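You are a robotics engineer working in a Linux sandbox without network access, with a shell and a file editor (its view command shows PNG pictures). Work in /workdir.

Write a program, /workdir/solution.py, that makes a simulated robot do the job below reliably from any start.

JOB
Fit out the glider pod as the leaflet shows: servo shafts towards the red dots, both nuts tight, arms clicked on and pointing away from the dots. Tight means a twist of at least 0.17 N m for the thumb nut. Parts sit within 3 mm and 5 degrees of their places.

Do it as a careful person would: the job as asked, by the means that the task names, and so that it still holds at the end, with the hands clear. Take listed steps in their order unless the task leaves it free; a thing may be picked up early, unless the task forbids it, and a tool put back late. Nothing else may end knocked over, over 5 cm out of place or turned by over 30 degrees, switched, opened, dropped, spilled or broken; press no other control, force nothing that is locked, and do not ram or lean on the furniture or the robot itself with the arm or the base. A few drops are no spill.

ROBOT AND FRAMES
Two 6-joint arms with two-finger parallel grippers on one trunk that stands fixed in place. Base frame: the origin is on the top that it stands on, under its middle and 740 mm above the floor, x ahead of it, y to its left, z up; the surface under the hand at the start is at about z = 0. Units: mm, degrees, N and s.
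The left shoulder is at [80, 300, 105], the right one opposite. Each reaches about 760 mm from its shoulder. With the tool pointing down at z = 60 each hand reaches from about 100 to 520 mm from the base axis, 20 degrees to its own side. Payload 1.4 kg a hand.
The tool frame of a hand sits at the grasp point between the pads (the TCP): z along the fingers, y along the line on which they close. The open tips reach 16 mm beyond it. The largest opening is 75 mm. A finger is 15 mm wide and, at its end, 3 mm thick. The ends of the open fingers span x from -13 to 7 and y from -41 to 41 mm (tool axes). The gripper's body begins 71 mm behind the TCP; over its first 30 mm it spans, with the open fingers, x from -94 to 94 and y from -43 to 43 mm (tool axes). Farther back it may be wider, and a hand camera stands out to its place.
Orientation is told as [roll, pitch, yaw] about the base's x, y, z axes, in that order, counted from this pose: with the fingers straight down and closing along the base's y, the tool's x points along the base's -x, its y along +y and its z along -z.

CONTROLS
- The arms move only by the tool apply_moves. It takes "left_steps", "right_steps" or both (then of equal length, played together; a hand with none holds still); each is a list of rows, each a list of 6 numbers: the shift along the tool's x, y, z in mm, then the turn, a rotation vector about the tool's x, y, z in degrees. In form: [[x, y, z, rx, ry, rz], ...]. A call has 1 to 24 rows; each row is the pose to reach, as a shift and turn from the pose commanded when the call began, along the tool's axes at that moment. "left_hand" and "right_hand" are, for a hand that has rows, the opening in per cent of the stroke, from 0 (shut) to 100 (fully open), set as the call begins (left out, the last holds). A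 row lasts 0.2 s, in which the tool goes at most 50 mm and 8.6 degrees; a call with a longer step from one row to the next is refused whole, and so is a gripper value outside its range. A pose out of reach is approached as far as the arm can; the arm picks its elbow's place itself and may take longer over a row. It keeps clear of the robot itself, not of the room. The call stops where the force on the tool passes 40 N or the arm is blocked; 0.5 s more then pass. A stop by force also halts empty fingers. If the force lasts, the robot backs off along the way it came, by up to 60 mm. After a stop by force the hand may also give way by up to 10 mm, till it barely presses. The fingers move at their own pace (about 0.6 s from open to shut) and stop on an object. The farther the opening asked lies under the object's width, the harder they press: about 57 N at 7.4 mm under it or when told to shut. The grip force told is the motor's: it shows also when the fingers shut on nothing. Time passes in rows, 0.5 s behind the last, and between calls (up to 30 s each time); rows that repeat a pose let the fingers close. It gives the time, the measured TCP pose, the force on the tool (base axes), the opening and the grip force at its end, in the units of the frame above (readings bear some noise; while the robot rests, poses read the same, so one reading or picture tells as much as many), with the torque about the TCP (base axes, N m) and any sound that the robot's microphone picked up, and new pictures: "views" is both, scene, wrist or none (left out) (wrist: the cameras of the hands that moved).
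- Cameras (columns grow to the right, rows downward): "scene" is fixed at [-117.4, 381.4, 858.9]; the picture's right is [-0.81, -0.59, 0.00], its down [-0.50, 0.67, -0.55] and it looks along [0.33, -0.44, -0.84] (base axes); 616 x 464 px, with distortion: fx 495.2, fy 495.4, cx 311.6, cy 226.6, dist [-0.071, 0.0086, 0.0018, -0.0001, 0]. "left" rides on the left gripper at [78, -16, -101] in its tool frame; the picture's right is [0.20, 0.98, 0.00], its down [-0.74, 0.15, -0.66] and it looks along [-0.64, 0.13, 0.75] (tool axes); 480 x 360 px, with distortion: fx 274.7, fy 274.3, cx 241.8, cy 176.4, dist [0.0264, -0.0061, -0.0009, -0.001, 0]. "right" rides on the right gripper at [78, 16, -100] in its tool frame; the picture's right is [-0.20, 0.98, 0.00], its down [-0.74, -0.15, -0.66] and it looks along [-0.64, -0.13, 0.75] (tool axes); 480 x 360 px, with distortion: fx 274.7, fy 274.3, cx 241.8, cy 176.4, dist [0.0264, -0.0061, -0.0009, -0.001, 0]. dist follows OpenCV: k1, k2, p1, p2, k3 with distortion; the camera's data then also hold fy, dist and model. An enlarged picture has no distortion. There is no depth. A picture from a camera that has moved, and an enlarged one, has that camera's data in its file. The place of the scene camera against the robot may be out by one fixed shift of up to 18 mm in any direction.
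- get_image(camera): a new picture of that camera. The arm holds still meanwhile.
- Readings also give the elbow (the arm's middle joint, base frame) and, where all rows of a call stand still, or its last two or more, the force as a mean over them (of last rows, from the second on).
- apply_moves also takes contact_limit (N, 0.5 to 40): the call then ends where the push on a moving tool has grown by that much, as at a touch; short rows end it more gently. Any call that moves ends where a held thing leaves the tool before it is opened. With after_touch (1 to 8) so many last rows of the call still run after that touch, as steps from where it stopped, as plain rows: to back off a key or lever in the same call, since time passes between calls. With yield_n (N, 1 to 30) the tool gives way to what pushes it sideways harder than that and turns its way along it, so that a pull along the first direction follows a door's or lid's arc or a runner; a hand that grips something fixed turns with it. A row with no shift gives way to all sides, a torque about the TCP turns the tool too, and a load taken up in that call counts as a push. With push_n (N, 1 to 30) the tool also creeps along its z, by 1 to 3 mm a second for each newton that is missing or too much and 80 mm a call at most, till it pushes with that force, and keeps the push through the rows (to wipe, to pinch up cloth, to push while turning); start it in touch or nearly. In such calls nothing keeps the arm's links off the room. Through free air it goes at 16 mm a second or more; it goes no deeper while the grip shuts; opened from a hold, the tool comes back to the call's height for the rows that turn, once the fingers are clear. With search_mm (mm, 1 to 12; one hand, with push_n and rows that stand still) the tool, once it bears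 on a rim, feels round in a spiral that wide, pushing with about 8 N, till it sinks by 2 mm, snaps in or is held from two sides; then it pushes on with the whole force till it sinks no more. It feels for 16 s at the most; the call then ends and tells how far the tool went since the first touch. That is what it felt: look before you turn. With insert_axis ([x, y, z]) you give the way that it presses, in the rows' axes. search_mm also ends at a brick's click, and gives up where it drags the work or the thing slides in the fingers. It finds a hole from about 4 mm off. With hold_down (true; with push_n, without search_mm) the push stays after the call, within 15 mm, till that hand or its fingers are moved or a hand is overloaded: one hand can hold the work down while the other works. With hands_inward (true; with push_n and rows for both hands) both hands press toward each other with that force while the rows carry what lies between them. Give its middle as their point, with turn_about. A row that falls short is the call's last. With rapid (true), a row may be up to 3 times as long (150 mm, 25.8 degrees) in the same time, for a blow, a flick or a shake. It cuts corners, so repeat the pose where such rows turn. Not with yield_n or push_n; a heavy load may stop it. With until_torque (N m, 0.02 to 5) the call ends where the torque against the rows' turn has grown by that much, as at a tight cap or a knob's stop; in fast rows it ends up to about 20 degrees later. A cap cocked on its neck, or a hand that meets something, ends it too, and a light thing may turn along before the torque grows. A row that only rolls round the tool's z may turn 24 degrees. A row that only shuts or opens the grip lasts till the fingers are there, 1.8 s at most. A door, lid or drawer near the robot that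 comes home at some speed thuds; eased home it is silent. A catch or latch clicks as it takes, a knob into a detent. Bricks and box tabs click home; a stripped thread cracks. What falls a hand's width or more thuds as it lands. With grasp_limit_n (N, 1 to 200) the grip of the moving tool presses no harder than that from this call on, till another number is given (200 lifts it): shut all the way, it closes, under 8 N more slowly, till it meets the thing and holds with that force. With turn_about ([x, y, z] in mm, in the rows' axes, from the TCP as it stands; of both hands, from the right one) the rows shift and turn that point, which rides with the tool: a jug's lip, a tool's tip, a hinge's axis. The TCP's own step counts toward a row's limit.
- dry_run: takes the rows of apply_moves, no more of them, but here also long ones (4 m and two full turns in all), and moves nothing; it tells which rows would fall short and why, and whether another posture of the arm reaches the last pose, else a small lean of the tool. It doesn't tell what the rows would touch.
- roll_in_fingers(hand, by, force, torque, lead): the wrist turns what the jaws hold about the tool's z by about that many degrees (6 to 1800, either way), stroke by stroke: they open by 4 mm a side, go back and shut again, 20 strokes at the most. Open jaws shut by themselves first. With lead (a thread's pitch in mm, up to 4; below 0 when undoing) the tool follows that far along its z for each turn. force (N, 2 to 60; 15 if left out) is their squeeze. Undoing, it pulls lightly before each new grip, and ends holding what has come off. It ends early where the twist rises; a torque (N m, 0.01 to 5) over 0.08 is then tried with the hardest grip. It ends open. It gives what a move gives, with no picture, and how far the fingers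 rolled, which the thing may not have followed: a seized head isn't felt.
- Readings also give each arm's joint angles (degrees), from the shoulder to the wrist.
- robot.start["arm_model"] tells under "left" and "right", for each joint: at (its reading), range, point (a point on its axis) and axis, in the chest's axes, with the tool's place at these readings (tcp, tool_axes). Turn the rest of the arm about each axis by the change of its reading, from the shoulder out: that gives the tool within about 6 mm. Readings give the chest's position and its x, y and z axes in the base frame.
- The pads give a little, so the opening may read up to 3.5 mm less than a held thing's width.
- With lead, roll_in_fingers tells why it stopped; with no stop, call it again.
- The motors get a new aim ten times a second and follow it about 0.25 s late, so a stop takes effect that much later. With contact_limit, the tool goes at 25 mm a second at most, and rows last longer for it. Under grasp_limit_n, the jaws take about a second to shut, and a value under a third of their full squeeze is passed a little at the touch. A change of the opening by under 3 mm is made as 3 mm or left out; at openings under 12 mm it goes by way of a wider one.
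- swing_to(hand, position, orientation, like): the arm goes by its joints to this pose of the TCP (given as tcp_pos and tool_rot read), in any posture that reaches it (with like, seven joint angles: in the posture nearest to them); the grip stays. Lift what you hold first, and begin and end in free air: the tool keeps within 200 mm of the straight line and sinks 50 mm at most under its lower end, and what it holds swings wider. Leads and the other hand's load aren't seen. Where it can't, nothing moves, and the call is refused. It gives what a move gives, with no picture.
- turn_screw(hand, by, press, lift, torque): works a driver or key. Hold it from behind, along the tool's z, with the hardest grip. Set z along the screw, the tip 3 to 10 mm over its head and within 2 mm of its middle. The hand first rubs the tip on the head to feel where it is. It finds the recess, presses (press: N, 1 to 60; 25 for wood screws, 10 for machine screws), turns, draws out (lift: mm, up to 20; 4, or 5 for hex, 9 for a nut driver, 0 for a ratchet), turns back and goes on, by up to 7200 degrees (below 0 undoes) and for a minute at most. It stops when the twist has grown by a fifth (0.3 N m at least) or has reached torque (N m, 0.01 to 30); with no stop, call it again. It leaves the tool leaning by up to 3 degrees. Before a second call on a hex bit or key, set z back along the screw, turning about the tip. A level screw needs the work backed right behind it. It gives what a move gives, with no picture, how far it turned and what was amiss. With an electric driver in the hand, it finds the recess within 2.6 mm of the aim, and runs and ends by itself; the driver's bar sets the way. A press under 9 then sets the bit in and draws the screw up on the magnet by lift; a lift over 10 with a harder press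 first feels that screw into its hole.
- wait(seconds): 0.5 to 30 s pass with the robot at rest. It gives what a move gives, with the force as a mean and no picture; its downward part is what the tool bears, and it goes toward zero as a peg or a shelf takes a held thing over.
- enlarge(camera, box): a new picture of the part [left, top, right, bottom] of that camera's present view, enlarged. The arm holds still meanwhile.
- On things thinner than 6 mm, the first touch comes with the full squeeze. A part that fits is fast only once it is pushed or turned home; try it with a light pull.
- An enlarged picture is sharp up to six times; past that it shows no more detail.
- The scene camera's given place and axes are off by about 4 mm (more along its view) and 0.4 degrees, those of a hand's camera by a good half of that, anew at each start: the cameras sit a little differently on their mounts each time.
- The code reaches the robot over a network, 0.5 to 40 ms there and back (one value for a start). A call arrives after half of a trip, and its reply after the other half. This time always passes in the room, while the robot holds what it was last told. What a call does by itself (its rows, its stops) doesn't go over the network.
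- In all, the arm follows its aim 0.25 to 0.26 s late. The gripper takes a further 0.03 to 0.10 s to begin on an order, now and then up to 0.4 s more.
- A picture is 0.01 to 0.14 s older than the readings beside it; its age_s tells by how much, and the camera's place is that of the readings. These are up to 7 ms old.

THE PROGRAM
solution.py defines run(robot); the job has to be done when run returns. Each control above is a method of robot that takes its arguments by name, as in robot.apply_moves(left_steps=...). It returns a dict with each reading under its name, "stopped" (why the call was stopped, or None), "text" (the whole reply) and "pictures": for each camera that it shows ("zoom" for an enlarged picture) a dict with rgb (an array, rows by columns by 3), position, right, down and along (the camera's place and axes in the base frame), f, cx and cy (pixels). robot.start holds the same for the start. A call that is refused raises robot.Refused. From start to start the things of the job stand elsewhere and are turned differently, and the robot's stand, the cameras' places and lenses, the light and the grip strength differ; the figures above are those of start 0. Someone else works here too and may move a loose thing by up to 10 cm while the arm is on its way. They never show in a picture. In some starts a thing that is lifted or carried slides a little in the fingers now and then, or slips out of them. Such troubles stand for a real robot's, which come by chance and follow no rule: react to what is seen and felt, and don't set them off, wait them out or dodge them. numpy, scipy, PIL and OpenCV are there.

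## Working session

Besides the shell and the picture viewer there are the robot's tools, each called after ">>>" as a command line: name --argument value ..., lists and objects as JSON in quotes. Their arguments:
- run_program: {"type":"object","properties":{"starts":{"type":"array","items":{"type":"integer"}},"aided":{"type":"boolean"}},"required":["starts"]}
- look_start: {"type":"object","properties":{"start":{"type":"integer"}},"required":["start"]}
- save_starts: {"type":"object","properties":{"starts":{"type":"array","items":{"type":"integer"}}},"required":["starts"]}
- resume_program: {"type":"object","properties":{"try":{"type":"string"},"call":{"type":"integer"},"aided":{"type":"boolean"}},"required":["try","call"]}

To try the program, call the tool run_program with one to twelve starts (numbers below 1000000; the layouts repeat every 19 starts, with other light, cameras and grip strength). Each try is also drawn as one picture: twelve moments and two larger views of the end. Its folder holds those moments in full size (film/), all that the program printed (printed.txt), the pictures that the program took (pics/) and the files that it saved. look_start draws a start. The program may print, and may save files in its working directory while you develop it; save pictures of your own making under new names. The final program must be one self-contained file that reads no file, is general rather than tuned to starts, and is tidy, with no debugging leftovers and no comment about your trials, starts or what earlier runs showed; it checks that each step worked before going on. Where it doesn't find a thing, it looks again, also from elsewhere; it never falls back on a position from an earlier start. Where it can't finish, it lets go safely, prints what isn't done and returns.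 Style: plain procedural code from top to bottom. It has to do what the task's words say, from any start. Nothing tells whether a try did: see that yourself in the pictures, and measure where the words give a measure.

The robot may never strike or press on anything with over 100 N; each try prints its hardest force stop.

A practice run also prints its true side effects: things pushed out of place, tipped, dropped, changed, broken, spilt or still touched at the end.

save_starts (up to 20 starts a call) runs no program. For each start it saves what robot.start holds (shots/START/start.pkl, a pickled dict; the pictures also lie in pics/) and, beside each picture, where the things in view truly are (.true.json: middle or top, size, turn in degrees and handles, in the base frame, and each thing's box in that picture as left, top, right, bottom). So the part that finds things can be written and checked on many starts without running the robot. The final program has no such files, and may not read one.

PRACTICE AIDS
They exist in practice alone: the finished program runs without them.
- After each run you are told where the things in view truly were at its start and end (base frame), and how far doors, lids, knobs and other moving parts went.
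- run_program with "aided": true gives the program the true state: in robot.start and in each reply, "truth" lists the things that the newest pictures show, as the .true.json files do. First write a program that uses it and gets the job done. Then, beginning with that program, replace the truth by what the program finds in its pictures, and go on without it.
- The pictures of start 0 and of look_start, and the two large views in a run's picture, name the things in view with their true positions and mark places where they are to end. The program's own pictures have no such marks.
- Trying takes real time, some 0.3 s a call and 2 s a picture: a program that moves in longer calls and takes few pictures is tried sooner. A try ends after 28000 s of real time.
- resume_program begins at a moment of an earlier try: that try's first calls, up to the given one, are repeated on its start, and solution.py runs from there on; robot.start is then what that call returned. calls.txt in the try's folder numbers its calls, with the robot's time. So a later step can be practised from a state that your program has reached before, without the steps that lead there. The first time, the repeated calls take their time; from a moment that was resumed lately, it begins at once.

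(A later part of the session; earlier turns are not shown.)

```bash
cd /workdir && cat src/a_base.py src/b_edges.py
```

```text
"""Fits out the glider pod: servos, clamp frame, thumb nuts, servo arms and battery.

Poses are 4 x 4 matrices in the base frame (mm). A hand has a read pose, which the motors report,
and a true pose, which is worked out from what its camera sees of the pod.
"""
from types import SimpleNamespace

import cv2
import numpy as np
from scipy.ndimage import maximum_filter1d
from scipy.optimize import least_squares
from scipy.spatial.transform import Rotation

inv, norm = np.linalg.inv, np.linalg.norm


# ---------------------------------------------------------------- poses

def shifted(x=0.0, y=0.0, z=0.0, rx=0.0, ry=0.0, rz=0.0):
    """The pose of a shift and a rotation vector in degrees."""
    pose = np.eye(4)
    pose[:3, :3] = cv2.Rodrigues(np.radians([rx, ry, rz]))[0]
    pose[:3, 3] = x, y, z
    return pose


def as_step(pose):
    """The six numbers that shifted() turns into this pose."""
    return np.r_[pose[:3, 3], Rotation.from_matrix(pose[:3, :3]).as_rotvec(degrees=True)]


def turned_about(point, turn):
    pose = shifted(0, 0, 0, *turn)
    pose[:3, 3] = point - pose[:3, :3] @ point
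    return pose


def carried(pose, points):
    return np.asarray(points, float) @ pose[:3, :3].T + pose[:3, 3]


def yaw_of(pose):
    return np.degrees(np.arctan2(pose[1, 0], pose[0, 0]))


def tilt_of(pose):
    return np.degrees(np.arccos(min(1.0, abs(pose[2, 2]))))


def levelled(pose):
    return shifted(*pose[:3, 3], rz=yaw_of(pose))


def raised(pose, height):
    return shifted(z=height) @ pose


def apart(one, other):
    """The level distance between two poses."""
    return norm(one[:2, 3] - other[:2, 3])


def wrapped(angle):
    return (angle + 180) % 360 - 180


DOWN = shifted(ry=180)   # the tool with its fingers down and its camera looking along +x


# ---------------------------------------------------------------- the arms' kinematics

CAMERA_PLACE = {"left": (78.3, -15.8, -100.7), "right": (78.3, 15.8, -100.7)}
# Spread of the errors: six joint offsets, four joints' sag, the base's shift and tilt, the camera's seat.
ERROR_SPREAD = np.r_[3, 1.5, 1.5, 2, 2, 2.5, 0.2, 0.3, 1.0, 1.0, 16, 16, 4, 0.8, 0.8, 1.5, 0.7, 1.0, [0.3] * 3]


def new_hand(start, name):
    model = start["arm_model"][name]
    real = [i for i, axis in enumerate(model["axis"]) if any(axis)]
    chest = np.array(start["chest position"])
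    axes = np.array(model["axis"])[real]
    tool = np.eye(4)
    tool[:3, :3] = Rotation.from_matrix(np.array(model["tool_axes"]).T).as_matrix()
    tool[:3, 3] = chest + model["tcp"]
    hand = SimpleNamespace(
        name=name, side=1 if name == "left" else -1, real=real, tool_at=tool,
        at=np.array(model["at"])[real], limits=np.array(model["range"])[real],
        points=np.array(model["point"])[real] + chest, axes=axes / norm(axes, axis=1)[:, None],
        errors=np.zeros(len(ERROR_SPREAD)), sightings=[], patch=np.eye(4), held=None)
    take_readings(hand, start)
    hand.mount = inv(hand.read) @ stated_camera(start["pictures"][name])
    hand.mount[:3, 3] = CAMERA_PLACE[name]
    return hand


def take_readings(hand, reply):
    hand.read = shifted(*reply[hand.name + "_tcp_pos"])
    hand.read[:3, :3] = Rotation.from_euler("xyz", reply[hand.name + "_tool_rot"], degrees=True).as_matrix()
    hand.read = hand.read @ DOWN
    hand.joints = np.array(reply[hand.name + "_joint angles"])[hand.real]
    hand.width = reply[hand.name + "_gripper_width"]
    if hand.held:
        hand.held.pose = true_tool(hand) @ hand.held.in_hand


def stated_camera(picture):
    pose = shifted(*picture["position"])
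    pose[:3, :3] = Rotation.from_matrix(np.c_[picture["right"], picture["down"], picture["along"]]).as_matrix()
    return pose


def chain(hand, joints):
    """The tool's pose at these joint angles, and a point on each joint's axis and its direction."""
    pose, points, axes = np.eye(4), [], []
    for point, axis, angle in zip(hand.points, hand.axes, joints - hand.at):
        points.append(pose[:3, :3] @ point + pose[:3, 3])
        axes.append(pose[:3, :3] @ axis)
        pose = pose @ turned_about(point, axis * angle)
    return pose @ hand.tool_at, np.array(points), np.array(axes)


def arm_error(posture, errors):
    """What takes a read pose to the true one in this posture, as chain() gives it."""
    tool, points, axes = posture
    weight_at = carried(tool, (-35, 0, -120))
    loads = np.cross(weight_at - points, (0, 0, -0.012))
    angles = errors[:6] + np.r_[0, errors[6:10], 0] * (loads * axes).sum(1)
    pose = shifted(*errors[10:13]) @ turned_about(points[0], (*errors[13:15], 0))
    for point, axis, angle in zip(points, axes, angles):
        pose = pose @ turned_about(point, axis * angle)
    return pose


def true_pose(hand, posture, read):
    return hand.patch @ arm_error(posture, hand.errors) @ read @ shifted(*hand.errors[15:])


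def true_tool(hand):
    return true_pose(hand, chain(hand, hand.joints), hand.read)


def bearing(hand, point):
    """The direction from the arm's base to a point, in degrees."""
    return np.degrees(np.arctan2(point[1] - hand.points[0, 1], point[0] - hand.points[0, 0]))


def solve(hand, pose, margin=3.0):
    """The joint angles that bring the true tool to this pose, or None where they come within the margin of a limit."""
    azimuth = bearing(hand, carried(pose, (-44, 0, 0)))
    roll = wrapped(yaw_of(pose @ DOWN) - azimuth)
    if abs(roll) > 150:
        return None
    joints = np.array([azimuth * hand.axes[0, 2], 25, 85, 60, 90, roll * hand.axes[5, 2]])
    for _ in range(10):
        tool, points, axes = posture = chain(hand, joints)
        now = true_pose(hand, posture, tool)
        miss = np.r_[pose[:3, 3] - now[:3, 3], np.degrees(cv2.Rodrigues(pose[:3, :3] @ now[:3, :3].T)[0][:, 0])]
        if abs(miss).max() < 0.1:
            inside = (joints > hand.limits[:, 0] + margin) & (joints < hand.limits[:, 1] - margin)
            return joints if inside.all() and 30 < joints[2] < 150 and 25 < joints[4] < 155 else None
        slopes = np.r_[np.radians(np.cross(axes, now[:3, 3] - points)).T, axes.T]
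        step = np.linalg.lstsq(slopes, miss, rcond=None)[0]
        joints = joints + step * min(1, 30 / abs(step).max())
    return None


def calibrate(hand):
    """Fits the arm's errors to all places where its camera was found to be."""
    def misses(errors):
        rows = [errors / ERROR_SPREAD]
        for posture, read, seen in hand.sightings:
            miss = as_step(inv(seen) @ arm_error(posture, errors) @ read @ shifted(*errors[15:]))
            rows.append(miss / (0.5, 0.5, 0.5, 0.2, 0.2, 0.15))
        return np.concatenate(rows)
    hand.errors = least_squares(misses, hand.errors, loss="soft_l1", f_scale=2.0, max_nfev=8).x
    hand.patch = np.eye(4)


# ---------------------------------------------------------------- the things' outlines
# An outline is a list of edge points: place, direction along and inward, the height of the edge where its
# wall faces the camera, and the mix of red, green, blue and yellowness that rises from the outside to the inside.
# A solid is a box: its pose and its half sizes.

BRIGHT, DARK, ANY = np.array([1, 1, 1, 0]) / 3, np.array([-1, -1, -1, 0]) / 3, np.zeros(4)
RED, BLUE, BRASS = np.array([0.8, -0.8, 0, 0]), np.array([-0.25, -0.25, 0.8, 0]), np.array([0.7, 0, -0.7, 0])
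YELLOW = np.array([0, 0, 0, 1])
DECK = 56.2
POCKETS = (-45, 0, 45)
STUDS = (-90, 90)
BAY = 152


def edge(start, end, height, colour, foot=None, gap=3.0):
    """Points along a level edge that has the inside on its left."""
    start, end = np.array(start, float), np.array(end, float)
    length = norm(end - start)
    count = max(2, round(length / gap))
    dx, dy = (end - start) / length
    return np.array([[*(start + (end - start) * (k + 0.5) / count), height, dx, dy, 0, -dy, dx, 0,
                      height if foot is None else foot, *colour] for k in range(count)])


def polygon(corners, height, colour, foot=None, gap=3.0):
    return np.vstack([edge(a, b, height, colour, foot, gap) for a, b in zip(corners, corners[1:] + corners[:1])])


def box_corners(x, y, half_x, half_y):
    return [(x - half_x, y - half_y), (x + half_x, y - half_y), (x + half_x, y + half_y), (x - half_x, y + half_y)]


def circle(x, y, radius, height, colour, foot=None, count=12, arc=(0, 360)):
    angles = np.radians(arc[0] + (arc[1] - arc[0]) * (np.arange(count) + 0.5) / count)
    return np.array([[x + radius * c, y + radius * s, height, -s, c, 0, -c, -s, 0,
                      height if foot is None else foot, *colour] for c, s in zip(np.cos(angles), np.sin(angles))])


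def ridge(corners, inward, colour, gap=2.0):
    """Points along a line through corners in space."""
    rows = []
    for start, end in zip(np.array(corners[:-1], float), np.array(corners[1:], float)):
        count = max(2, round(norm(end - start) / gap))
        for k in range(count):
            point = start + (end - start) * (k + 0.5) / count
            rows.append([*point, *(end - start) / norm(end - start), *inward, point[2], *colour])
    return np.array(rows)


def solid(xs, ys, zs):
    limits = np.array([xs, ys, zs], float)
    return shifted(*limits.mean(1)), abs(limits[:, 1] - limits[:, 0]) / 2


def solids_at(kind, pose):
    return [(pose @ place, half) for place, half in SOLIDS[kind]]


def finger_outline(width):
    rows = []
    for side in (-1, 1):
        back = [(6.5, side * (width / 2 + y), z) for y, z in ((3.25, 12.4), (5.65, -0.7), (7.9, -12.1), (13.2, -24.6))]
        pad = [(x, side * width / 2, z) for x, z in ((4.5, 15), (-4.3, 14.9), (-6.1, 13), (-16.5, 1.4), (-23.5, -8.4))]
        rows += [ridge(back, (0, -side, 0), DARK), ridge(pad, (0, side, 0), DARK)]
    return np.vstack(rows)


def finger_sections(width, side):
    """The corners of a finger's cross-sections from its tip up, in the tool frame."""
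    return np.array([[(x, side * (width / 2 + y), z) for x in (6.5, rear) for y in (0, thick)]
                     for z, rear, thick in ((15, -5.5, 3), (2, -17, 5.5), (-12, -29, 8), (-25, -42, 13), (-42, -62, 24),
                                            (-52, -94, 30), (-72, -94, 30))])


def pod_outline():
    rows = [polygon(box_corners(0, BAY, 18.4, 30), DECK, DARK, gap=5),
            polygon(box_corners(0, 2.5, 35, 112.5), DECK, BLUE, gap=8)]
    for y in POCKETS:
        rows += [polygon(box_corners(0, y, 20.3, 10.3), DECK, DARK), circle(31, y, 2.6, DECK, RED, count=8)]
    return np.vstack(rows + [circle(0, y, 7, DECK + 1.5, BLUE, DECK) for y in STUDS])


def servo_outline():
    rows = [polygon(box_corners(-7.95, 0, 9.55, 8.05), 39.1, BRIGHT, gap=2), circle(10.1, 0, 2.45, 45.3, BRASS, 41.7, count=10)]
    for end in (-1, 1):
        rows += [circle(end * 24, y, 1.85, 29.4, BRASS, count=8) for y in (-4.8, 4.8)]
        for height, up in ((10.7, 1), (20.6, -1)):
            rows += [ridge([(-17, end * 10.1, height), (17, end * 10.1, height)], (0, 0, up), BLUE, 5),
                     ridge([(end * 20.1, -7, height), (end * 20.1, 7, height)], (0, 0, up), BLUE, 5)]
    return np.vstack(rows)


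def frame_outline():
    corners = [(64, -28), (101, -11), (101, 11), (64, 28)]
    rows = [polygon(corners + [(-x, -y) for x, y in corners], 4, RED, 0, gap=6)]
    rows += [polygon(box_corners(x, 0, 10.65, 20.65), 0, -RED, 4, gap=4) for x in POCKETS]
    return np.vstack(rows + [circle(x, 0, 3, 4, DARK, count=8) for x in STUDS])


def nut_outline(rim=YELLOW):
    return np.vstack([circle(0, 0, 12, 13, rim, 5.4, count=32), circle(0, 0, 2.85, 13, ANY)])


def arm_outline():
    rows = [circle(0, 0, 5.8, 9.7, BRIGHT, 0, count=14, arc=(-120, 120)), edge((-27, 1), (-27, -1), 9.5, BRIGHT, 6.5),
            edge((-6, 4.55), (-23, 2.9), 9.5, BRIGHT, 6.5, gap=2), edge((-23, -2.9), (-6, -4.55), 9.5, BRIGHT, 6.5, gap=2)]
    return np.vstack(rows + [circle(x, 0, 0.8, 9.5, DARK, count=4) for x in (-12, -16, -20, -24)])


def battery_outline():
    rows = []
    for end in (-1, 1):
        rows += [edge((end * 21, -end * 6), (end * 21, end * 6), 29, BRIGHT, gap=1.2),
                 edge((end * 18, end * 8.85), (-end * 18, end * 8.85), 29, BRIGHT, gap=2.5)]
    return np.vstack(rows)


OUTLINES = {"pod": pod_outline(), "servo": servo_outline(), "frame": frame_outline(), "nut": nut_outline(),
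            "arm": arm_outline(), "battery": battery_outline()}
SOLIDS = {
    "pod": [solid((-x, x), ys, (0, top)) for x, ys, top in (
        (9, (-185, -165), 46), (19, (-165, -150), 52), (27, (-150, -135), 55), (38, (-135, 185), DECK), (24, (185, 236), 50),
        (56, (-137, 182), 14), (56, (-107, -83), 46), (56, (88, 112), 46))]
    + [solid((-2.5, 2.5), (y - 2.5, y + 2.5), (DECK, DECK + 18.5)) for y in STUDS],
    "servo": [solid((-20, 20), (-10, 10), (0, 39)), solid((-27, 27), (-8.8, 8.8), (26.8, 29.4)),
              solid((8.5, 11.5), (-1.5, 1.5), (39, 45))],
    "frame": [solid((end * x0, end * x1), (-y, y), (0, 4)) for end in (-1, 1)
              for x0, x1, y in ((9, 36, 28), (54, 70, 28), (70, 86, 22), (86, 101, 15))]
    + [solid((-66, 66), (side * 19, side * 29), (0, 4)) for side in (-1, 1)],
    "nut": [solid((-9, 9), (-9, 9), (0, 13))],
    "arm": [solid((-4.5, 4.5), (-4.5, 4.5), (0, 9.5)), solid((-26, 0), (-3, 3), (6.5, 9.5))],
    "battery": [solid((-26, 26), (-14.5, 14.5), (0, 29))],
}
```

```bash
cd /workdir && cat src/c_vision.py src/c_wshapes.py
```

```text
# ---------------------------------------------------------------- fitting outlines to pictures

def pixels(view, points):
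    """Where points, given in the camera's frame, lie in its picture."""
    depth = np.maximum(points[..., 2], 1.0)
    x, y = points[..., 0] / depth, points[..., 1] / depth
    k1, k2, p1, p2, _ = view.dist
    r2 = np.minimum(x * x + y * y, 2.0)
    grow = 1 + k1 * r2 + k2 * r2 * r2
    u = x * grow + 2 * p1 * x * y + p2 * (r2 + 2 * x * x)
    v = y * grow + 2 * p2 * x * y + p1 * (r2 + 2 * y * y)
    return np.stack([view.fx * u + view.cx, view.fy * v + view.cy], -1)


def with_yellowness(rgb):
    """The picture with a fourth channel, in which brass stands out however light or dark it mirrors."""
    return np.dstack([rgb, 110 * np.log((rgb[..., 1] + 40) / (rgb[..., 2] + 40))])


def new_view(picture, camera):
    rgb = picture["rgb"].astype(np.float32)
    return SimpleNamespace(
        rgb=rgb, channels=with_yellowness(rgb), camera=camera, fx=picture["f"], fy=picture.get("fy", picture["f"]),
        cx=picture["cx"], cy=picture["cy"], dist=np.asarray(picture.get("dist", np.zeros(5)), float), hidden=None)


def in_sight(view, uv, border=3):
    """Which of these pixels lie in the picture and are not covered by the hand."""
    rows, columns = view.rgb.shape[:2]
    u, v = uv[..., 0], uv[..., 1]
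    inside = (u > border) & (u < columns - 1 - border) & (v > border) & (v < rows - 1 - border)
    if view.hidden is not None:
        inside &= ~view.hidden[np.clip(v, 0, rows - 1).astype(int), np.clip(u, 0, columns - 1).astype(int)]
    return inside


def shows(view, point):
    seen = carried(inv(view.camera), point)
    return seen[2] > 20 and in_sight(view, pixels(view, seen))


def covered_by_hand(view, tool, width):
    """The part of the picture that the fingers and the gripper's body cover."""
    hulls = [[(x, y, z) for x in (-62, 4) for y in (-70, 70) for z in (-58, -100)]]
    for side in (-1, 1):
        sections = finger_sections(width, side)
        hulls += [np.vstack(pair) for pair in zip(sections, sections[1:])]
    mask = np.zeros(view.rgb.shape[:2], np.uint8)
    for hull in hulls:
        corners = cv2.convexHull(pixels(view, carried(inv(view.camera) @ tool, hull)).astype(np.int32))
        cv2.fillConvexPoly(mask, corners, 1)
    return cv2.dilate(mask, np.ones((round(view.fx / 110) * 2 + 1,) * 2, np.uint8)) > 0


def behind(points, eye, solids):
    """Which points are hidden from the eye by one of the solids."""
    hidden = np.zeros(len(points), bool)
    for pose, half in solids:
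        start, end = carried(inv(pose), points), carried(inv(pose), eye)
        way = np.where(abs(end - start) < 1e-6, 1e-6, end - start)
        one, other = (0.7 - half - start) / way, (half - 0.7 - start) / way
        enter, leave = np.minimum(one, other).max(1), np.maximum(one, other).min(1)
        hidden |= (enter < leave) & (leave > 0) & (enter < 1)
    return hidden


def edge_places(view, outline, pose):
    """The outline's points as the view sees them: in the thing's frame, in pixels, the way inward and pixels per mm."""
    to_camera = inv(view.camera) @ pose
    eye = inv(to_camera)[:3, 3]
    points, along, inward = outline[:, 0:3].copy(), outline[:, 3:6], outline[:, 6:9]
    facing = ((eye - points) * inward).sum(1) < 0
    points[:, 2] = np.where(facing, outline[:, 9], points[:, 2])
    seen = carried(to_camera, points)
    uv = pixels(view, seen)
    tangent = pixels(view, carried(to_camera, points + 0.1 * along)) - uv
    across = tangent[:, ::-1] * (1, -1) / np.maximum(norm(tangent, axis=1), 1e-9)[:, None]
    zoom = ((pixels(view, carried(to_camera, points + 0.1 * inward)) - uv) * across).sum(1) / 0.1
    return points, uv, across * np.sign(zoom)[:, None], abs(zoom)


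def visible_part(view, outline, pose, solids):
    points, uv, _, zoom = edge_places(view, outline, pose)
    depth = carried(inv(view.camera) @ pose, points)[:, 2]
    clear = ~behind(carried(pose, points), view.camera[:3, 3], solids)
    return outline[clear & in_sight(view, uv) & (depth > 20) & (zoom * depth > 0.25 * view.fx)]


def find_edges(view, uv, across, colours, reach):
    """How far inward from each pixel, within its reach, the colour changes most as expected; and by how much."""
    steps = np.linspace(-1, 1, 25)[None] * reach[:, None]
    half = np.maximum(0.9, reach / 10)[:, None]
    sideways = across[:, ::-1] * (1, -1)
    change = 0
    for sign in (1, -1):
        for lane in (-1, 0, 1):
            at = (uv + lane * sideways)[:, None] + across[:, None] * (steps + sign * half)[..., None]
            samples = cv2.remap(view.channels, at.astype(np.float32), None, cv2.INTER_LINEAR, borderMode=cv2.BORDER_REPLICATE)
            change = change + sign * samples / 3
    rise = np.where(colours.any(1)[:, None], np.einsum("nsc,nc->ns", change, colours), norm(change[..., :3], axis=2) / 2)
    favoured = rise * (1 - 0.4 * np.linspace(-1, 1, 25) ** 2)
    peak = np.zeros(rise.shape, bool)
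    peak[:, 1:-1] = (rise[:, 1:-1] >= rise[:, :-2]) & (rise[:, 1:-1] >= rise[:, 2:])
    best = np.clip(np.argmax(np.where(peak, favoured, -1e9), 1), 1, 23)
    row = np.arange(len(uv))
    before, top, after = rise[row, best - 1], rise[row, best], rise[row, best + 1]
    fine = np.clip(0.5 * (before - after) / np.minimum(before - 2 * top + after, -1e-6), -1, 1)
    return steps[row, best] + fine * reach / 12, np.where(peak[row, best], top, 0)


def fit(views, outline, guess, spread, reach, solids=(), pivot=np.eye(4)):
    """Moves a thing from its guessed pose till its outline lies on the edges in the views.

    spread tells how far it may be off along and about the axes of the pivot (a pose in its own frame), and
    reach (mm) how far edges are looked for at first. Points behind the solids are left out.
    Gives the pose, the share of the points in sight that found their edge, and their number.
    """
    pose, stiffness = guess, 1 / np.asarray(spread, float) ** 2
    reaches = [reach * 0.6 ** k for k in range(9) if reach * 0.6 ** k > 0.9] + [0.8, 0.8]
    nudges = [pivot @ shifted(*step) @ inv(pivot) for step in np.eye(6) * 0.01]
    parts = [visible_part(view, outline, guess, solids) for view in views]
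    for reach in reaches:
        slopes, misses, scales = [], [], []
        for view, part in zip(views, parts):
            if not len(part):
                continue
            points, uv, across, zoom = edge_places(view, part, pose)
            span = np.maximum(reach * zoom, 2.0)
            offset, rise = find_edges(view, uv, across, part[:, 10:], span)
            good = (rise > 9) & in_sight(view, uv)
            to_camera = inv(view.camera) @ pose
            moved = [((pixels(view, carried(to_camera @ nudge, points)) - uv) * across).sum(1) / 0.01 for nudge in nudges]
            slopes.append(np.array(moved).T[good])
            misses.append(offset[good])
            scales.append(span[good] / 4)
        if sum(map(len, misses)) < 6:
            return SimpleNamespace(pose=guess, share=0.0, hits=0)
        slopes, misses, scales = np.vstack(slopes), np.concatenate(misses), np.concatenate(scales)
        strayed, step = as_step(inv(guess @ pivot) @ pose @ pivot), np.zeros(6)
        for soften in (3, 2, 1.3, 1, 1):
            weights = 1 / (1 + ((misses - slopes @ step) / (scales * soften)) ** 2) ** 2 / scales ** 2
            step = np.linalg.solve(slopes.T @ (slopes * weights[:, None]) + np.diag(stiffness),
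                                   slopes.T @ (weights * misses) - stiffness * strayed)
        pose = pose @ pivot @ shifted(*step) @ inv(pivot)
    hits = int((abs(misses - slopes @ step) < 1.5 * scales).sum())
    return SimpleNamespace(pose=pose, share=hits / sum(map(len, parts)), hits=hits)


# ---------------------------------------------------------------- spotting things in a picture

def on_plane(view, uv, height):
    """Where the lines of sight through these pixels meet a level plane."""
    matrix = np.array([[view.fx, 0, view.cx], [0, view.fy, view.cy], [0, 0, 1]])
    flat = cv2.undistortPoints(np.asarray(uv, float).reshape(-1, 1, 2), matrix, view.dist)[:, 0]
    rays = np.c_[flat, np.ones(len(flat))] @ view.camera[:3, :3].T
    return view.camera[:3, 3] + rays * ((height - view.camera[2, 3]) / np.minimum(rays[:, 2], -0.05))[:, None]


def whiteness(rgb):
    return rgb.min(2)


def redness(rgb):
    return (rgb[..., 0] - rgb[..., 1]) / (rgb[..., 0] + rgb[..., 1] + 20)


def brassiness(rgb):
    return (rgb[..., 0] - rgb[..., 2]) / (rgb[..., 0] + rgb[..., 2] + 20)


def patches(view, measure, levels, height, size):
    """The poses on the table under level patches or holes of this length and width."""
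    values, found = measure(cv2.GaussianBlur(view.rgb, (0, 0), 0.7)), []
    for level in levels:
        for contour in cv2.findContours((values > level).astype(np.uint8), cv2.RETR_LIST, cv2.CHAIN_APPROX_SIMPLE)[0]:
            if cv2.contourArea(contour) < 25 or not in_sight(view, contour[:, 0], 0).all():
                continue
            (x, y), sides, angle = cv2.minAreaRect(on_plane(view, contour, height)[:, :2].astype(np.float32))
            pose = shifted(x, y, rz=angle if sides[0] > sides[1] else angle + 90)
            fitting = (abs(np.sort(sides)[::-1] - size) < 2 + 0.25 * np.array(size)).all()
            if fitting and norm(view.camera[:2, 3] - (x, y)) < 450 and all(apart(pose, other) > 2 for other in found):
                found.append(pose)
    return found


# How each kind shows: a measure of colour, its levels, the patch's height and size, and the thing's poses from there.
WHITE_LEVELS = (190, 160, 130, 100, 220)
MARKS = {
    "pod": (whiteness, (100, 70, 130), DECK, (40.6, 20.6),
            [shifted(rz=turn) @ shifted(y=y) for turn in (0, 180) for y in POCKETS]),
    "servo": (whiteness, WHITE_LEVELS, 39, (19, 16), [shifted(rz=turn) @ shifted(8) for turn in (0, 90, 180, 270)]),
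    "frame": (redness, (0.3,), 2, (41, 20), [shifted(0, y, rz=90) for y in POCKETS]),
    "nut": (brassiness, (0.3, 0.12, 0.5), 11, (26, 23), [shifted()]),
    "arm": (whiteness, WHITE_LEVELS, 8, (34, 14), [shifted(rz=turn) @ shifted(10.5) for turn in (0, 180)]),
    "battery": (whiteness, WHITE_LEVELS, 29, (42, 18), [shifted()]),
}


def spot(view, kind, floor=0, spread=(4, 4, 3, 0.7, 0.7, 8)):
    """The fits of this kind's outline at all patches that could belong to it, standing at the height of the floor."""
    measure, levels, height, size, offsets = MARKS[kind]
    found = []
    for patch in patches(view, measure, levels, floor + height, size):
        fits = [fit([view], OUTLINES[kind], guess, spread, 4, solids_at(kind, guess))
                for guess in (raised(patch @ offset, floor) for offset in offsets)]
        found.append(max(fits, key=lambda one: one.hits * one.share))
    return found


# ---------------------------------------------------------------- telling how a thing lies that may have tumbled
# A shape is a list of convex pieces, each given by its corners. A stripe is a list of faces in another colour.

def prism(corners, low, high):
    return np.array([(x, y, z) for x, y in corners for z in (low, high)])


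def ring(x, radius, count=16):
    return circle(x, 0, radius, 0, ANY, count=count)[:, :2]


def band(corners, low, high):
    return [np.array([(*a, low), (*b, low), (*b, high), (*a, high)]) for a, b in zip(corners, corners[1:] + corners[:1])]


SHAPES = {
    "servo": [prism(box_corners(0, 0, 20, 10), 0, 39), prism(box_corners(0, 0, 27, 8.8), 26.8, 29.4), prism(ring(10, 3), 39, 45)],
    "nut": [prism(ring(0, 12), 5.4, 13), prism(ring(0, 4.8), 0, 5.4)],
    "arm": [prism(ring(0, 5.8), 0, 10), prism([(0, 5), (-23, 2.9), (-27, 1), (-27, -1), (-23, -2.9), (0, -5)], 6.5, 9.6)],
    "battery": [np.vstack([prism(box_corners(0, 0, 26 - x, 14.5 - y), z, 29 - z) for x, y, z in 4 - 4 * np.eye(3)])],
}
STRIPES = {
    "servo": band(box_corners(0, 0, 20, 10), 10.7, 20.6), "battery": [prism(box_corners(0, 0, 21, 8.85), 29, 29)[::2]],
    "nut": [prism(ring(0, 2.85), 0, 13)[1::2], prism(ring(0, 2.85)[::-1], 0, 13)[::2]], "arm": [prism(ring(0, 2.6)[::-1], 0, 0)[::2]],
}
CENTRES = {"servo": (0, 0, 16), "nut": (0, 0, 9), "arm": (-8, 0, 7), "battery": (0, 0, 14.5)}
# The ways a thing can lie: its turn from upright and, unless it can be fitted from there, its turn when it is next set down.
LIES = {kind: [SimpleNamespace(turn=turn, after=after) for turn, after in turns] for kind, turns in {
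    "servo": [((90, 0, 0), (10, 0, 0)), ((-90, 0, 0), (-10, 0, 0)), ((0, 76, 0), (0, 6, 0)), ((0, -76, 0), (0, -6, 0)),
              ((0, -165, 0), (0, -80, 0))],
    "nut": [((0, 35, 0), (0, 0, 0)), ((0, 90, 0), (0, 10, 0)), ((0, 180, 0), (0, 95, 0))],
    "arm": [((90, 0, 0), (12, 0, 0)), ((-90, 0, 0), (-12, 0, 0)), ((0, -16, 0), None), ((0, -180, 0), (0, -92, 0))],
    "battery": [((90, 0, 0), (15, 0, 0)), ((180, 0, 0), (105, 0, 0)), ((0, 90, 0), (0, 15, 0))],
}.items()}


def table_colour(rgb):
    red, green, blue = rgb.transpose(2, 0, 1)
    return (green > 1.07 * red + 2) & (green > 1.05 * blue) & (red > 0.45 * green)


def colour_masks(view, kind):
    """Where the view has the colours of this kind's shape, of its stripe and of its most telling part."""
    rgb = cv2.GaussianBlur(view.rgb, (0, 0), 0.6)
    table = np.median(rgb[table_colour(rgb)], 0) if table_colour(rgb).any() else rgb.mean((0, 1))
    red, light, blue = np.log((rgb + 12) / (table + 12)).transpose(2, 0, 1)
    red, blue = red - light, blue - light
    grey, azure = (red > 0.13) & (red < 0.55) & (blue > -0.15), blue - red > 0.45
    white, brass, green = grey & (light > 0.05), (red > 0) & (red < 0.8) & (blue < -0.22), (red < -0.1) & (red + blue < -0.35)
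    hollow = cv2.morphologyEx(light, cv2.MORPH_BLACKHAT, np.ones((round(view.fx / 50) * 2 + 1,) * 2, np.uint8))
    return {"servo": (grey | azure | brass | (light < -0.9), azure, azure), "nut": (brass | white | (hollow > 0.3), hollow > 0.3, brass),
            "arm": (grey & (light > -1.2), hollow > 0.15, white), "battery": (green | grey, white, green)}[kind]


def at_rest(kind, turn):
    """The pose of a thing that touches the table with this turn from upright, with its centre over the origin."""
    pose = shifted(0, 0, 0, *turn) @ shifted(*-np.array(CENTRES[kind]))
    return raised(pose, -carried(pose, np.vstack(SHAPES[kind]))[:, 2].min())


def silhouette(view, pose, pieces):
    mask = np.zeros(view.rgb.shape[:2], np.uint8)
    for piece in pieces:
        corners = 16 * pixels(view, carried(inv(view.camera) @ pose, piece))
        cv2.fillConvexPoly(mask, cv2.convexHull(corners.astype(np.int32)), 1, shift=4)
    return mask


def painted(view, pose, pieces, votes):
    """The sum of the votes in the pixels that these pieces cover, and their number."""
    cast = votes[silhouette(view, pose, pieces) > 0]
    return np.array([cast.sum(), np.count_nonzero(cast)])


def bare_round(view, kind, pose):
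    """The share of a thing's surroundings that is bare table."""
    near, far = (cv2.dilate(silhouette(view, pose, SHAPES[kind]), np.ones((round(view.fx * share) * 2 + 1,) * 2, np.uint8))
                 for share in (0.008, 0.03))
    around = (far > near) & ~view.hidden
    return table_colour(view.rgb)[around].sum() / max(around.sum(), 1)


def likeness(ballots, kind, pose):
    """How many square mm more speak for the thing at this pose than against it, and how many it covers."""
    total = np.zeros(2)
    for view, shape_votes, stripe_votes in ballots:
        eye = carried(inv(pose), view.camera[:3, 3])
        faces = [face for face in STRIPES[kind] if np.cross(face[1] - face[0], face[2] - face[1]) @ (eye - face[0]) > 0]
        counts = painted(view, pose, SHAPES[kind], shape_votes) + 2 * painted(view, pose, faces, stripe_votes)
        total += counts * (carried(inv(view.camera), carried(pose, CENTRES[kind]))[2] / view.fx) ** 2
    return total


def ballots_for(views, kind):
    return [(view, *(((2 * mask - 1) * ~view.hidden).astype(np.int8) for mask in colour_masks(view, kind)[:2])) for view in views]


def climb(ballots, kind, pose, ways, strides):
    """Shifts and turns a pose in these ways, by ever shorter strides, while the thing gets more like what the views show."""
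    best = likeness(ballots, kind, pose)
    for stride in strides:
        for _ in range(6):
            steps = [sign * stride * np.array(way) for way in ways for sign in (1, -1)]
            poses = [shifted(*step[:3]) @ turned_about(carried(pose, CENTRES[kind]), step[3:]) @ pose for step in steps]
            scores = [likeness(ballots, kind, one) for one in poses]
            k = np.argmax(np.array(scores)[:, 0])
            if scores[k][0] <= best[0]:
                break
            best, pose = scores[k], poses[k]
    return SimpleNamespace(pose=pose, score=best[0], share=best[0] / max(best[1], 1))


def aligned(ballot, kind, pose):
    """Shifts a pose across one view's line of sight, to where that view shows the thing."""
    return climb([ballot], kind, pose, [(*axis, 0, 0, 0) for axis in ballot[0].camera[:3, :2].T], (2, 1, 0.5))


def lie_at(views, kind, point):
    """The likeliest way that a thing lies on the table near this point. Upright, its lie is None.

    What doesn't lie free, with the table showing round it, gets no share.
    """
    ballots, ways, found = ballots_for(views, kind), [(1, 0, 0, 0, 0, 0), (0, 1, 0, 0, 0, 0), (0, 0, 0, 0, 0, 4)], []
    for lie in [None] + LIES[kind]:
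        pose = at_rest(kind, lie.turn if lie else (0, 0, 0))
        tries = [climb(ballots, kind, shifted(*point[:2], rz=turn) @ pose, ways, (4,)) for turn in range(0, 360, 30)]
        pose = climb(ballots, kind, max(tries, key=lambda one: one.score).pose, ways, (2, 1, 0.5, 0.25)).pose
        singly = [aligned(ballot, kind, pose) for ballot in ballots]   # the views' places disagree by some mm
        bare = np.mean([bare_round(view, kind, one.pose) for view, one in zip(views, singly)])
        found.append(SimpleNamespace(pose=pose, lie=lie, score=sum(one.score for one in singly),
                                     share=np.mean([one.share for one in singly]) * (bare > 0.72)))
    return max(found, key=lambda one: one.score)


def blobs(view, kind):
    """The middles of the patches that have this kind's telling colour and could be as large as it."""
    span = np.ptp(np.vstack(SHAPES[kind]), axis=0).max()
    mask = cv2.morphologyEx((colour_masks(view, kind)[2] & ~view.hidden).astype(np.uint8), cv2.MORPH_OPEN, np.ones((2, 2), np.uint8))
    found = []
    for contour in cv2.findContours(mask, cv2.RETR_EXTERNAL, cv2.CHAIN_APPROX_SIMPLE)[0]:
        (x, y), sides, _ = cv2.minAreaRect(on_plane(view, contour, CENTRES[kind][2])[:, :2].astype(np.float32))
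        if cv2.contourArea(contour) > 25 and 0.4 * span < max(sides) < 1.7 * span and norm(view.camera[:2, 3] - (x, y)) < 350:
            found.append(np.array([x, y, CENTRES[kind][2]]))
    return found
```

```bash
cd /workdir && cat src/d_motion.py
```

```text
# ---------------------------------------------------------------- moving

CLEAR_HEIGHT = 98   # over everything on the table but the leaflet
FIXTURES = [solid((-50, 50), (-50, 50), (0, 100)), solid((-25, 25), (-25, 25), (0, 900)),
            solid((0, 110), (250, 350), (0, 110)), solid((0, 110), (-350, -250), (0, 110))]
BODY = np.array([(x, y, -71) for x in np.linspace(-94, 6, 5) for y in (-43, 0, 43)]   # the gripper, its camera and the wrist
                + [(x, y, z) for x, z in ((30, -105), (60, -100), (84, -93), (100, -108), (-130, -140)) for y in (-30, 0, 30)])
CELL, MAP_CORNER, MAP_SHAPE = 4.0, np.array([-40.0, -640.0]), (200, 320)
LEVELS = np.arange(0, 90, 10)
BOX = np.array([(x, y, z) for x in (-1, 0, 1) for y in (-1, 1) for z in (-1, 1)])


class Unfinished(Exception):
    """The job can't be carried on."""


def cells_of(points):
    return np.round((np.asarray(points)[..., :2] - MAP_CORNER) / CELL).astype(np.int32)


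def on_map(grid, points):
    cells = np.clip(cells_of(points), 0, np.array(MAP_SHAPE) - 1)
    return grid[cells[..., 0], cells[..., 1]]


def footprint(pose, half):
    """The cells of the map under a solid."""
    corners = cv2.convexHull(np.ascontiguousarray(cells_of(carried(pose, BOX * half))[:, ::-1]))
    return cv2.fillConvexPoly(np.zeros(MAP_SHAPE, np.uint8), corners, 1) > 0


def widened(grid, margin):
    return cv2.dilate(grid, cv2.getStructuringElement(cv2.MORPH_ELLIPSE, (2 * round(margin / CELL) + 1,) * 2))


def solids_of(things):
    return [one for thing in things if thing.state != "doubtful" for one in solids_at(thing.kind, thing.pose)]


def hand_points(width, held=None):
    """Points all over the gripper and what it holds, in the tool frame."""
    corners = np.vstack([finger_sections(width, side)[:-1] for side in (-1, 1)])
    points = [BODY, corners.reshape(-1, 3), (corners[:, :2] + corners[:, 2:]).reshape(-1, 3) / 2]
    if held:
        points += [carried(pose, BOX * half) for pose, half in solids_at(held.kind, held.in_hand)]
    return np.vstack(points)


def clearances(job, points, apart_from=None):
    """How far each of these points is from the things, the robot's fixed parts and the leaning leaflet."""
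    least = on_map(job.leaflet_distance, points - 0.45 * points[:, 2:] * (1, 0, 0))
    for pose, half in FIXTURES + solids_of(t for t in job.things if t is not apart_from and t.state != "held"):
        beyond = abs(carried(inv(pose), points)) - half
        least = np.minimum(least, norm(np.maximum(beyond, 0), axis=1) + np.minimum(beyond.max(1), 0))
    return least


def clearance(job, points, apart_from=None):
    return clearances(job, points, apart_from).min()


def act(job, hand, rows, opening=None, **options):
    """One call of apply_moves; the opening is in mm."""
    if opening is not None:
        options[hand.name + "_hand"] = float(np.clip(opening / 0.75, 0, 100))
    options[hand.name + "_steps"] = [[float(value) for value in row] for row in rows]
    reply = job.robot.apply_moves(**options)
    take_readings(hand, reply)
    job.heard += [line for line in reply["text"].splitlines() if line.strip().startswith("heard")]
    return reply


def stand(job, hand, rows, opening=None, **options):
    return act(job, hand, np.zeros((rows, 6)), opening, **options)


def trace(job, hand, corners, pace, opening=None, **options):
    """Goes from the first of these poses, where it is, through the others, at most so many mm a row. Tells whether it got to their end."""
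    poses = corners[:1]
    for corner in corners[1:]:
        last, step = poses[-1], as_step(inv(poses[-1]) @ corner)
        count = int(max(norm(step[:3]) / pace, norm(step[3:]) / 7.2)) + 1
        poses += [last @ shifted(*step * (k + 1) / count) for k in range(count)]
    for first in range(0, len(poses) - 1, 24):
        rows = [as_step(inv(poses[first]) @ pose) for pose in poses[first + 1:first + 25]]
        if act(job, hand, rows, opening, **options)["stopped"]:
            return False
    return True


def glide(job, hand, target, pace=12, **options):
    """Takes the true tool straight to a near pose."""
    return trace(job, hand, [true_tool(hand), target], pace, **options)


def rise(job, hand, height, pace=6):
    """Takes the tool straight up, or with a height below 0 down."""
    return glide(job, hand, raised(true_tool(hand), height), pace)


def push(job, hand, force, **options):
    """Presses straight down with this force."""
    return stand(job, hand, 8, push_n=force, insert_axis=(-true_tool(hand)[2, :3]).tolist(), **options)


def ease_off(job, hand):
    """Takes the push off what the tool bears on."""
    for _ in range(6):
        force = stand(job, hand, 2)[hand.name + "_ft_force"][2]
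        if force < 3:
            break
        rise(job, hand, force, 4)


def follow(job, hand, path, opening=None, pace=48, **options):
    """Goes through joint angles row by row."""
    return trace(job, hand, [chain(hand, joints)[0] for joints in [hand.joints] + path], pace, opening, **options)


def passable(job, hand, path):
    """Asks the robot, which keeps its arms off itself and off each other, whether it would go through these joint angles."""
    picked = [path[k] for k in np.unique(np.linspace(0, len(path) - 1, 24).round().astype(int))]
    rows = [as_step(inv(chain(hand, hand.joints)[0]) @ chain(hand, joints)[0]).tolist() for joints in picked]
    return "fall short" not in job.robot.dry_run(**{hand.name + "_steps": rows})["text"]


def lifted(hand, pose, height=CLEAR_HEIGHT):
    """The joint angles over a pose with hand and load above a height.

    The tool leans out where the wrist needs it, and fingers that point at the arm's base are drawn back from it.
    """
    outward = shifted(rz=bearing(hand, pose[:3, 3]))[:3, 0]
    points, way = hand_points(hand.width, hand.held), outward * max(0, -pose[:3, 2] @ outward) + (0, 0, 1)
    for lean in range(0, 60, 5):
        leaned = turned_about(carried(pose, (0, 0, 35)), lean * np.cross(outward, (0, 0, 1))) @ pose
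        joints = solve(hand, shifted(*way * max(0, height - carried(leaned, points)[:, 2].min())) @ leaned, 1.5)
        if joints is not None:
            return joints
    return None


def posed(hand, joints):
    posture = chain(hand, joints)
    return true_pose(hand, posture, posture[0])


def between(hand, start, end):
    """Joint angles row by row from one posture to another, with a soft start and end."""
    poses = [chain(hand, start + (end - start) * share)[0] for share in np.linspace(0, 1, 7)]
    steps = np.array([as_step(inv(a) @ b) for a, b in zip(poses, poses[1:])])
    count = int(6 * max(norm(steps[:, :3], axis=1).max() / 34, norm(steps[:, 3:], axis=1).max() / 6.2)) + 1
    shares = np.linspace(0, 1, count + 1)[1:]
    return [start + (end - start) * (share - 0.04 * np.sin(2 * np.pi * share)) for share in shares]


def route(job, hand, end):
    """Joint angles row by row: those that lead up, and those that lead across by the freest way and down to the end."""
    points, best = hand_points(75, hand.held), None
    for height, drawn_in in ((0, False), (0, True), (25, False), (25, True)):
        ends = [lifted(hand, posed(hand, joints), CLEAR_HEIGHT + height) for joints in (hand.joints, end)]
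        if ends[1] is None:
            continue
        if ends[0] is None:   # at the edge of its range, the arm is lifted from the shoulder
            ends[0] = hand.joints - (0, 18, 0, 0, 0, 0)
        if drawn_in:
            ends[1:1] = [np.r_[joints[0], 0, 100, 70, 90, joints[5]] for joints in ends]
        across = [joints for a, b in zip(ends, ends[1:]) for joints in between(hand, a, b)]
        room = min(clearance(job, carried(posed(hand, joints), points)) for joints in across)
        if best is None or room > best[0] + 3:
            best = room, between(hand, hand.joints, ends[0]), across + between(hand, ends[-1], end)
        if room > 12:
            break
    if best is None:
        raise Unfinished("the %s arm finds no way" % hand.name)
    return best[1:]


def terrain(job):
    """The least height at which a load passes each place."""
    heights = job.heights
    for pose, half in FIXTURES + solids_of(thing for thing in job.things if thing.state != "held"):
        heights = np.maximum(heights, footprint(pose, half) * carried(pose, BOX * half)[:, 2].max())
    return widened(heights, 12) + 14


def tracks(hand, heights, start, end):
    """Level tracks from one place to another, each by way of a third; short ones over the bare table come first."""
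    price, found = 0.2 + np.clip((widened(heights, 16) - 20) / 45, 0, 1), []
    for turn in range(-40, 101, 5):
        for radius in range(200, 501, 30):
            corners = np.array([start, carried(shifted(*hand.points[0], rz=-hand.side * turn), (radius, 0, 0))[:2], end])
            lengths = np.r_[0, np.cumsum(norm(np.diff(corners, axis=0), axis=1))]
            along = np.linspace(0, lengths[-1], int(lengths[-1] / 14) + 2)
            track = np.array([np.interp(along, lengths, values) for values in corners.T]).T
            found.append((on_map(price, track).mean() * lengths[-1], track))
    return [track for _, track in sorted(found, key=lambda one: one[0])]


def low_route(job, hand, end):
    """Joint angles row by row that take a load to the end as low as may be, where a fall would do no harm; or None."""
    heights, points = terrain(job), hand_points(hand.width, hand.held)
    ranked = tracks(hand, heights, true_tool(hand)[:2, 3], posed(hand, end)[:2, 3])
    for track in (ranked[k] for k in (0, 2, 5, 10, 20, 40)):
        poses = [posed(hand, joints) for joints in np.linspace(hand.joints, end, len(track))]
        poses = [shifted(*place, rz=bearing(hand, place) - bearing(hand, pose[:3, 3])) @ shifted(*-pose[:3, 3]) @ pose
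                 for pose, place in zip(poses, track)]
        needs = [(on_map(heights, there) - there[:, 2]).max() for there in (carried(pose, points) for pose in poses)]
        path = [lifted(hand, raised(pose, need), 0) for pose, need in zip(poses, maximum_filter1d(needs, 3))] + [end]
        if all(joints is not None and clearance(job, carried(posed(hand, joints), points)) > 6 for joints in path[:-1]):
            if passable(job, hand, path):
                return path
    return None


def travel(job, hand, end, opening=None):
    """Takes the arm to these joint angles; the fingers move once they are clear. Tells whether it got there."""
    if end is None:
        return False
    low = hand.held and low_route(job, hand, end)
    if low:
        return follow(job, hand, low, pace=24)
    up, onward = route(job, hand, end)
    if opening is None or len(up) < 2 and abs(up[0] - hand.joints).max() < 1:
        return follow(job, hand, up + onward, opening)
    return follow(job, hand, up) and follow(job, hand, onward, opening)


def station(hand, inward, radius, height, roll):
    """The joint angles with the fingers down, by their bearing from the arm's base and their roll, both counted inward."""
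    wrist = shifted(*hand.points[0][:2], height, rz=-hand.side * inward) @ shifted(radius + 44, rz=-hand.side * roll)
    return lifted(hand, wrist @ shifted(-44) @ DOWN)


def park(job, hand):
    end = station(hand, -25, 190, 145, 0)
    if end is not None and abs(hand.joints - end).max() > 8:
        travel(job, hand, end)


def park_other(job, hand):
    park(job, job.hands[hand is job.hands[0]])
```

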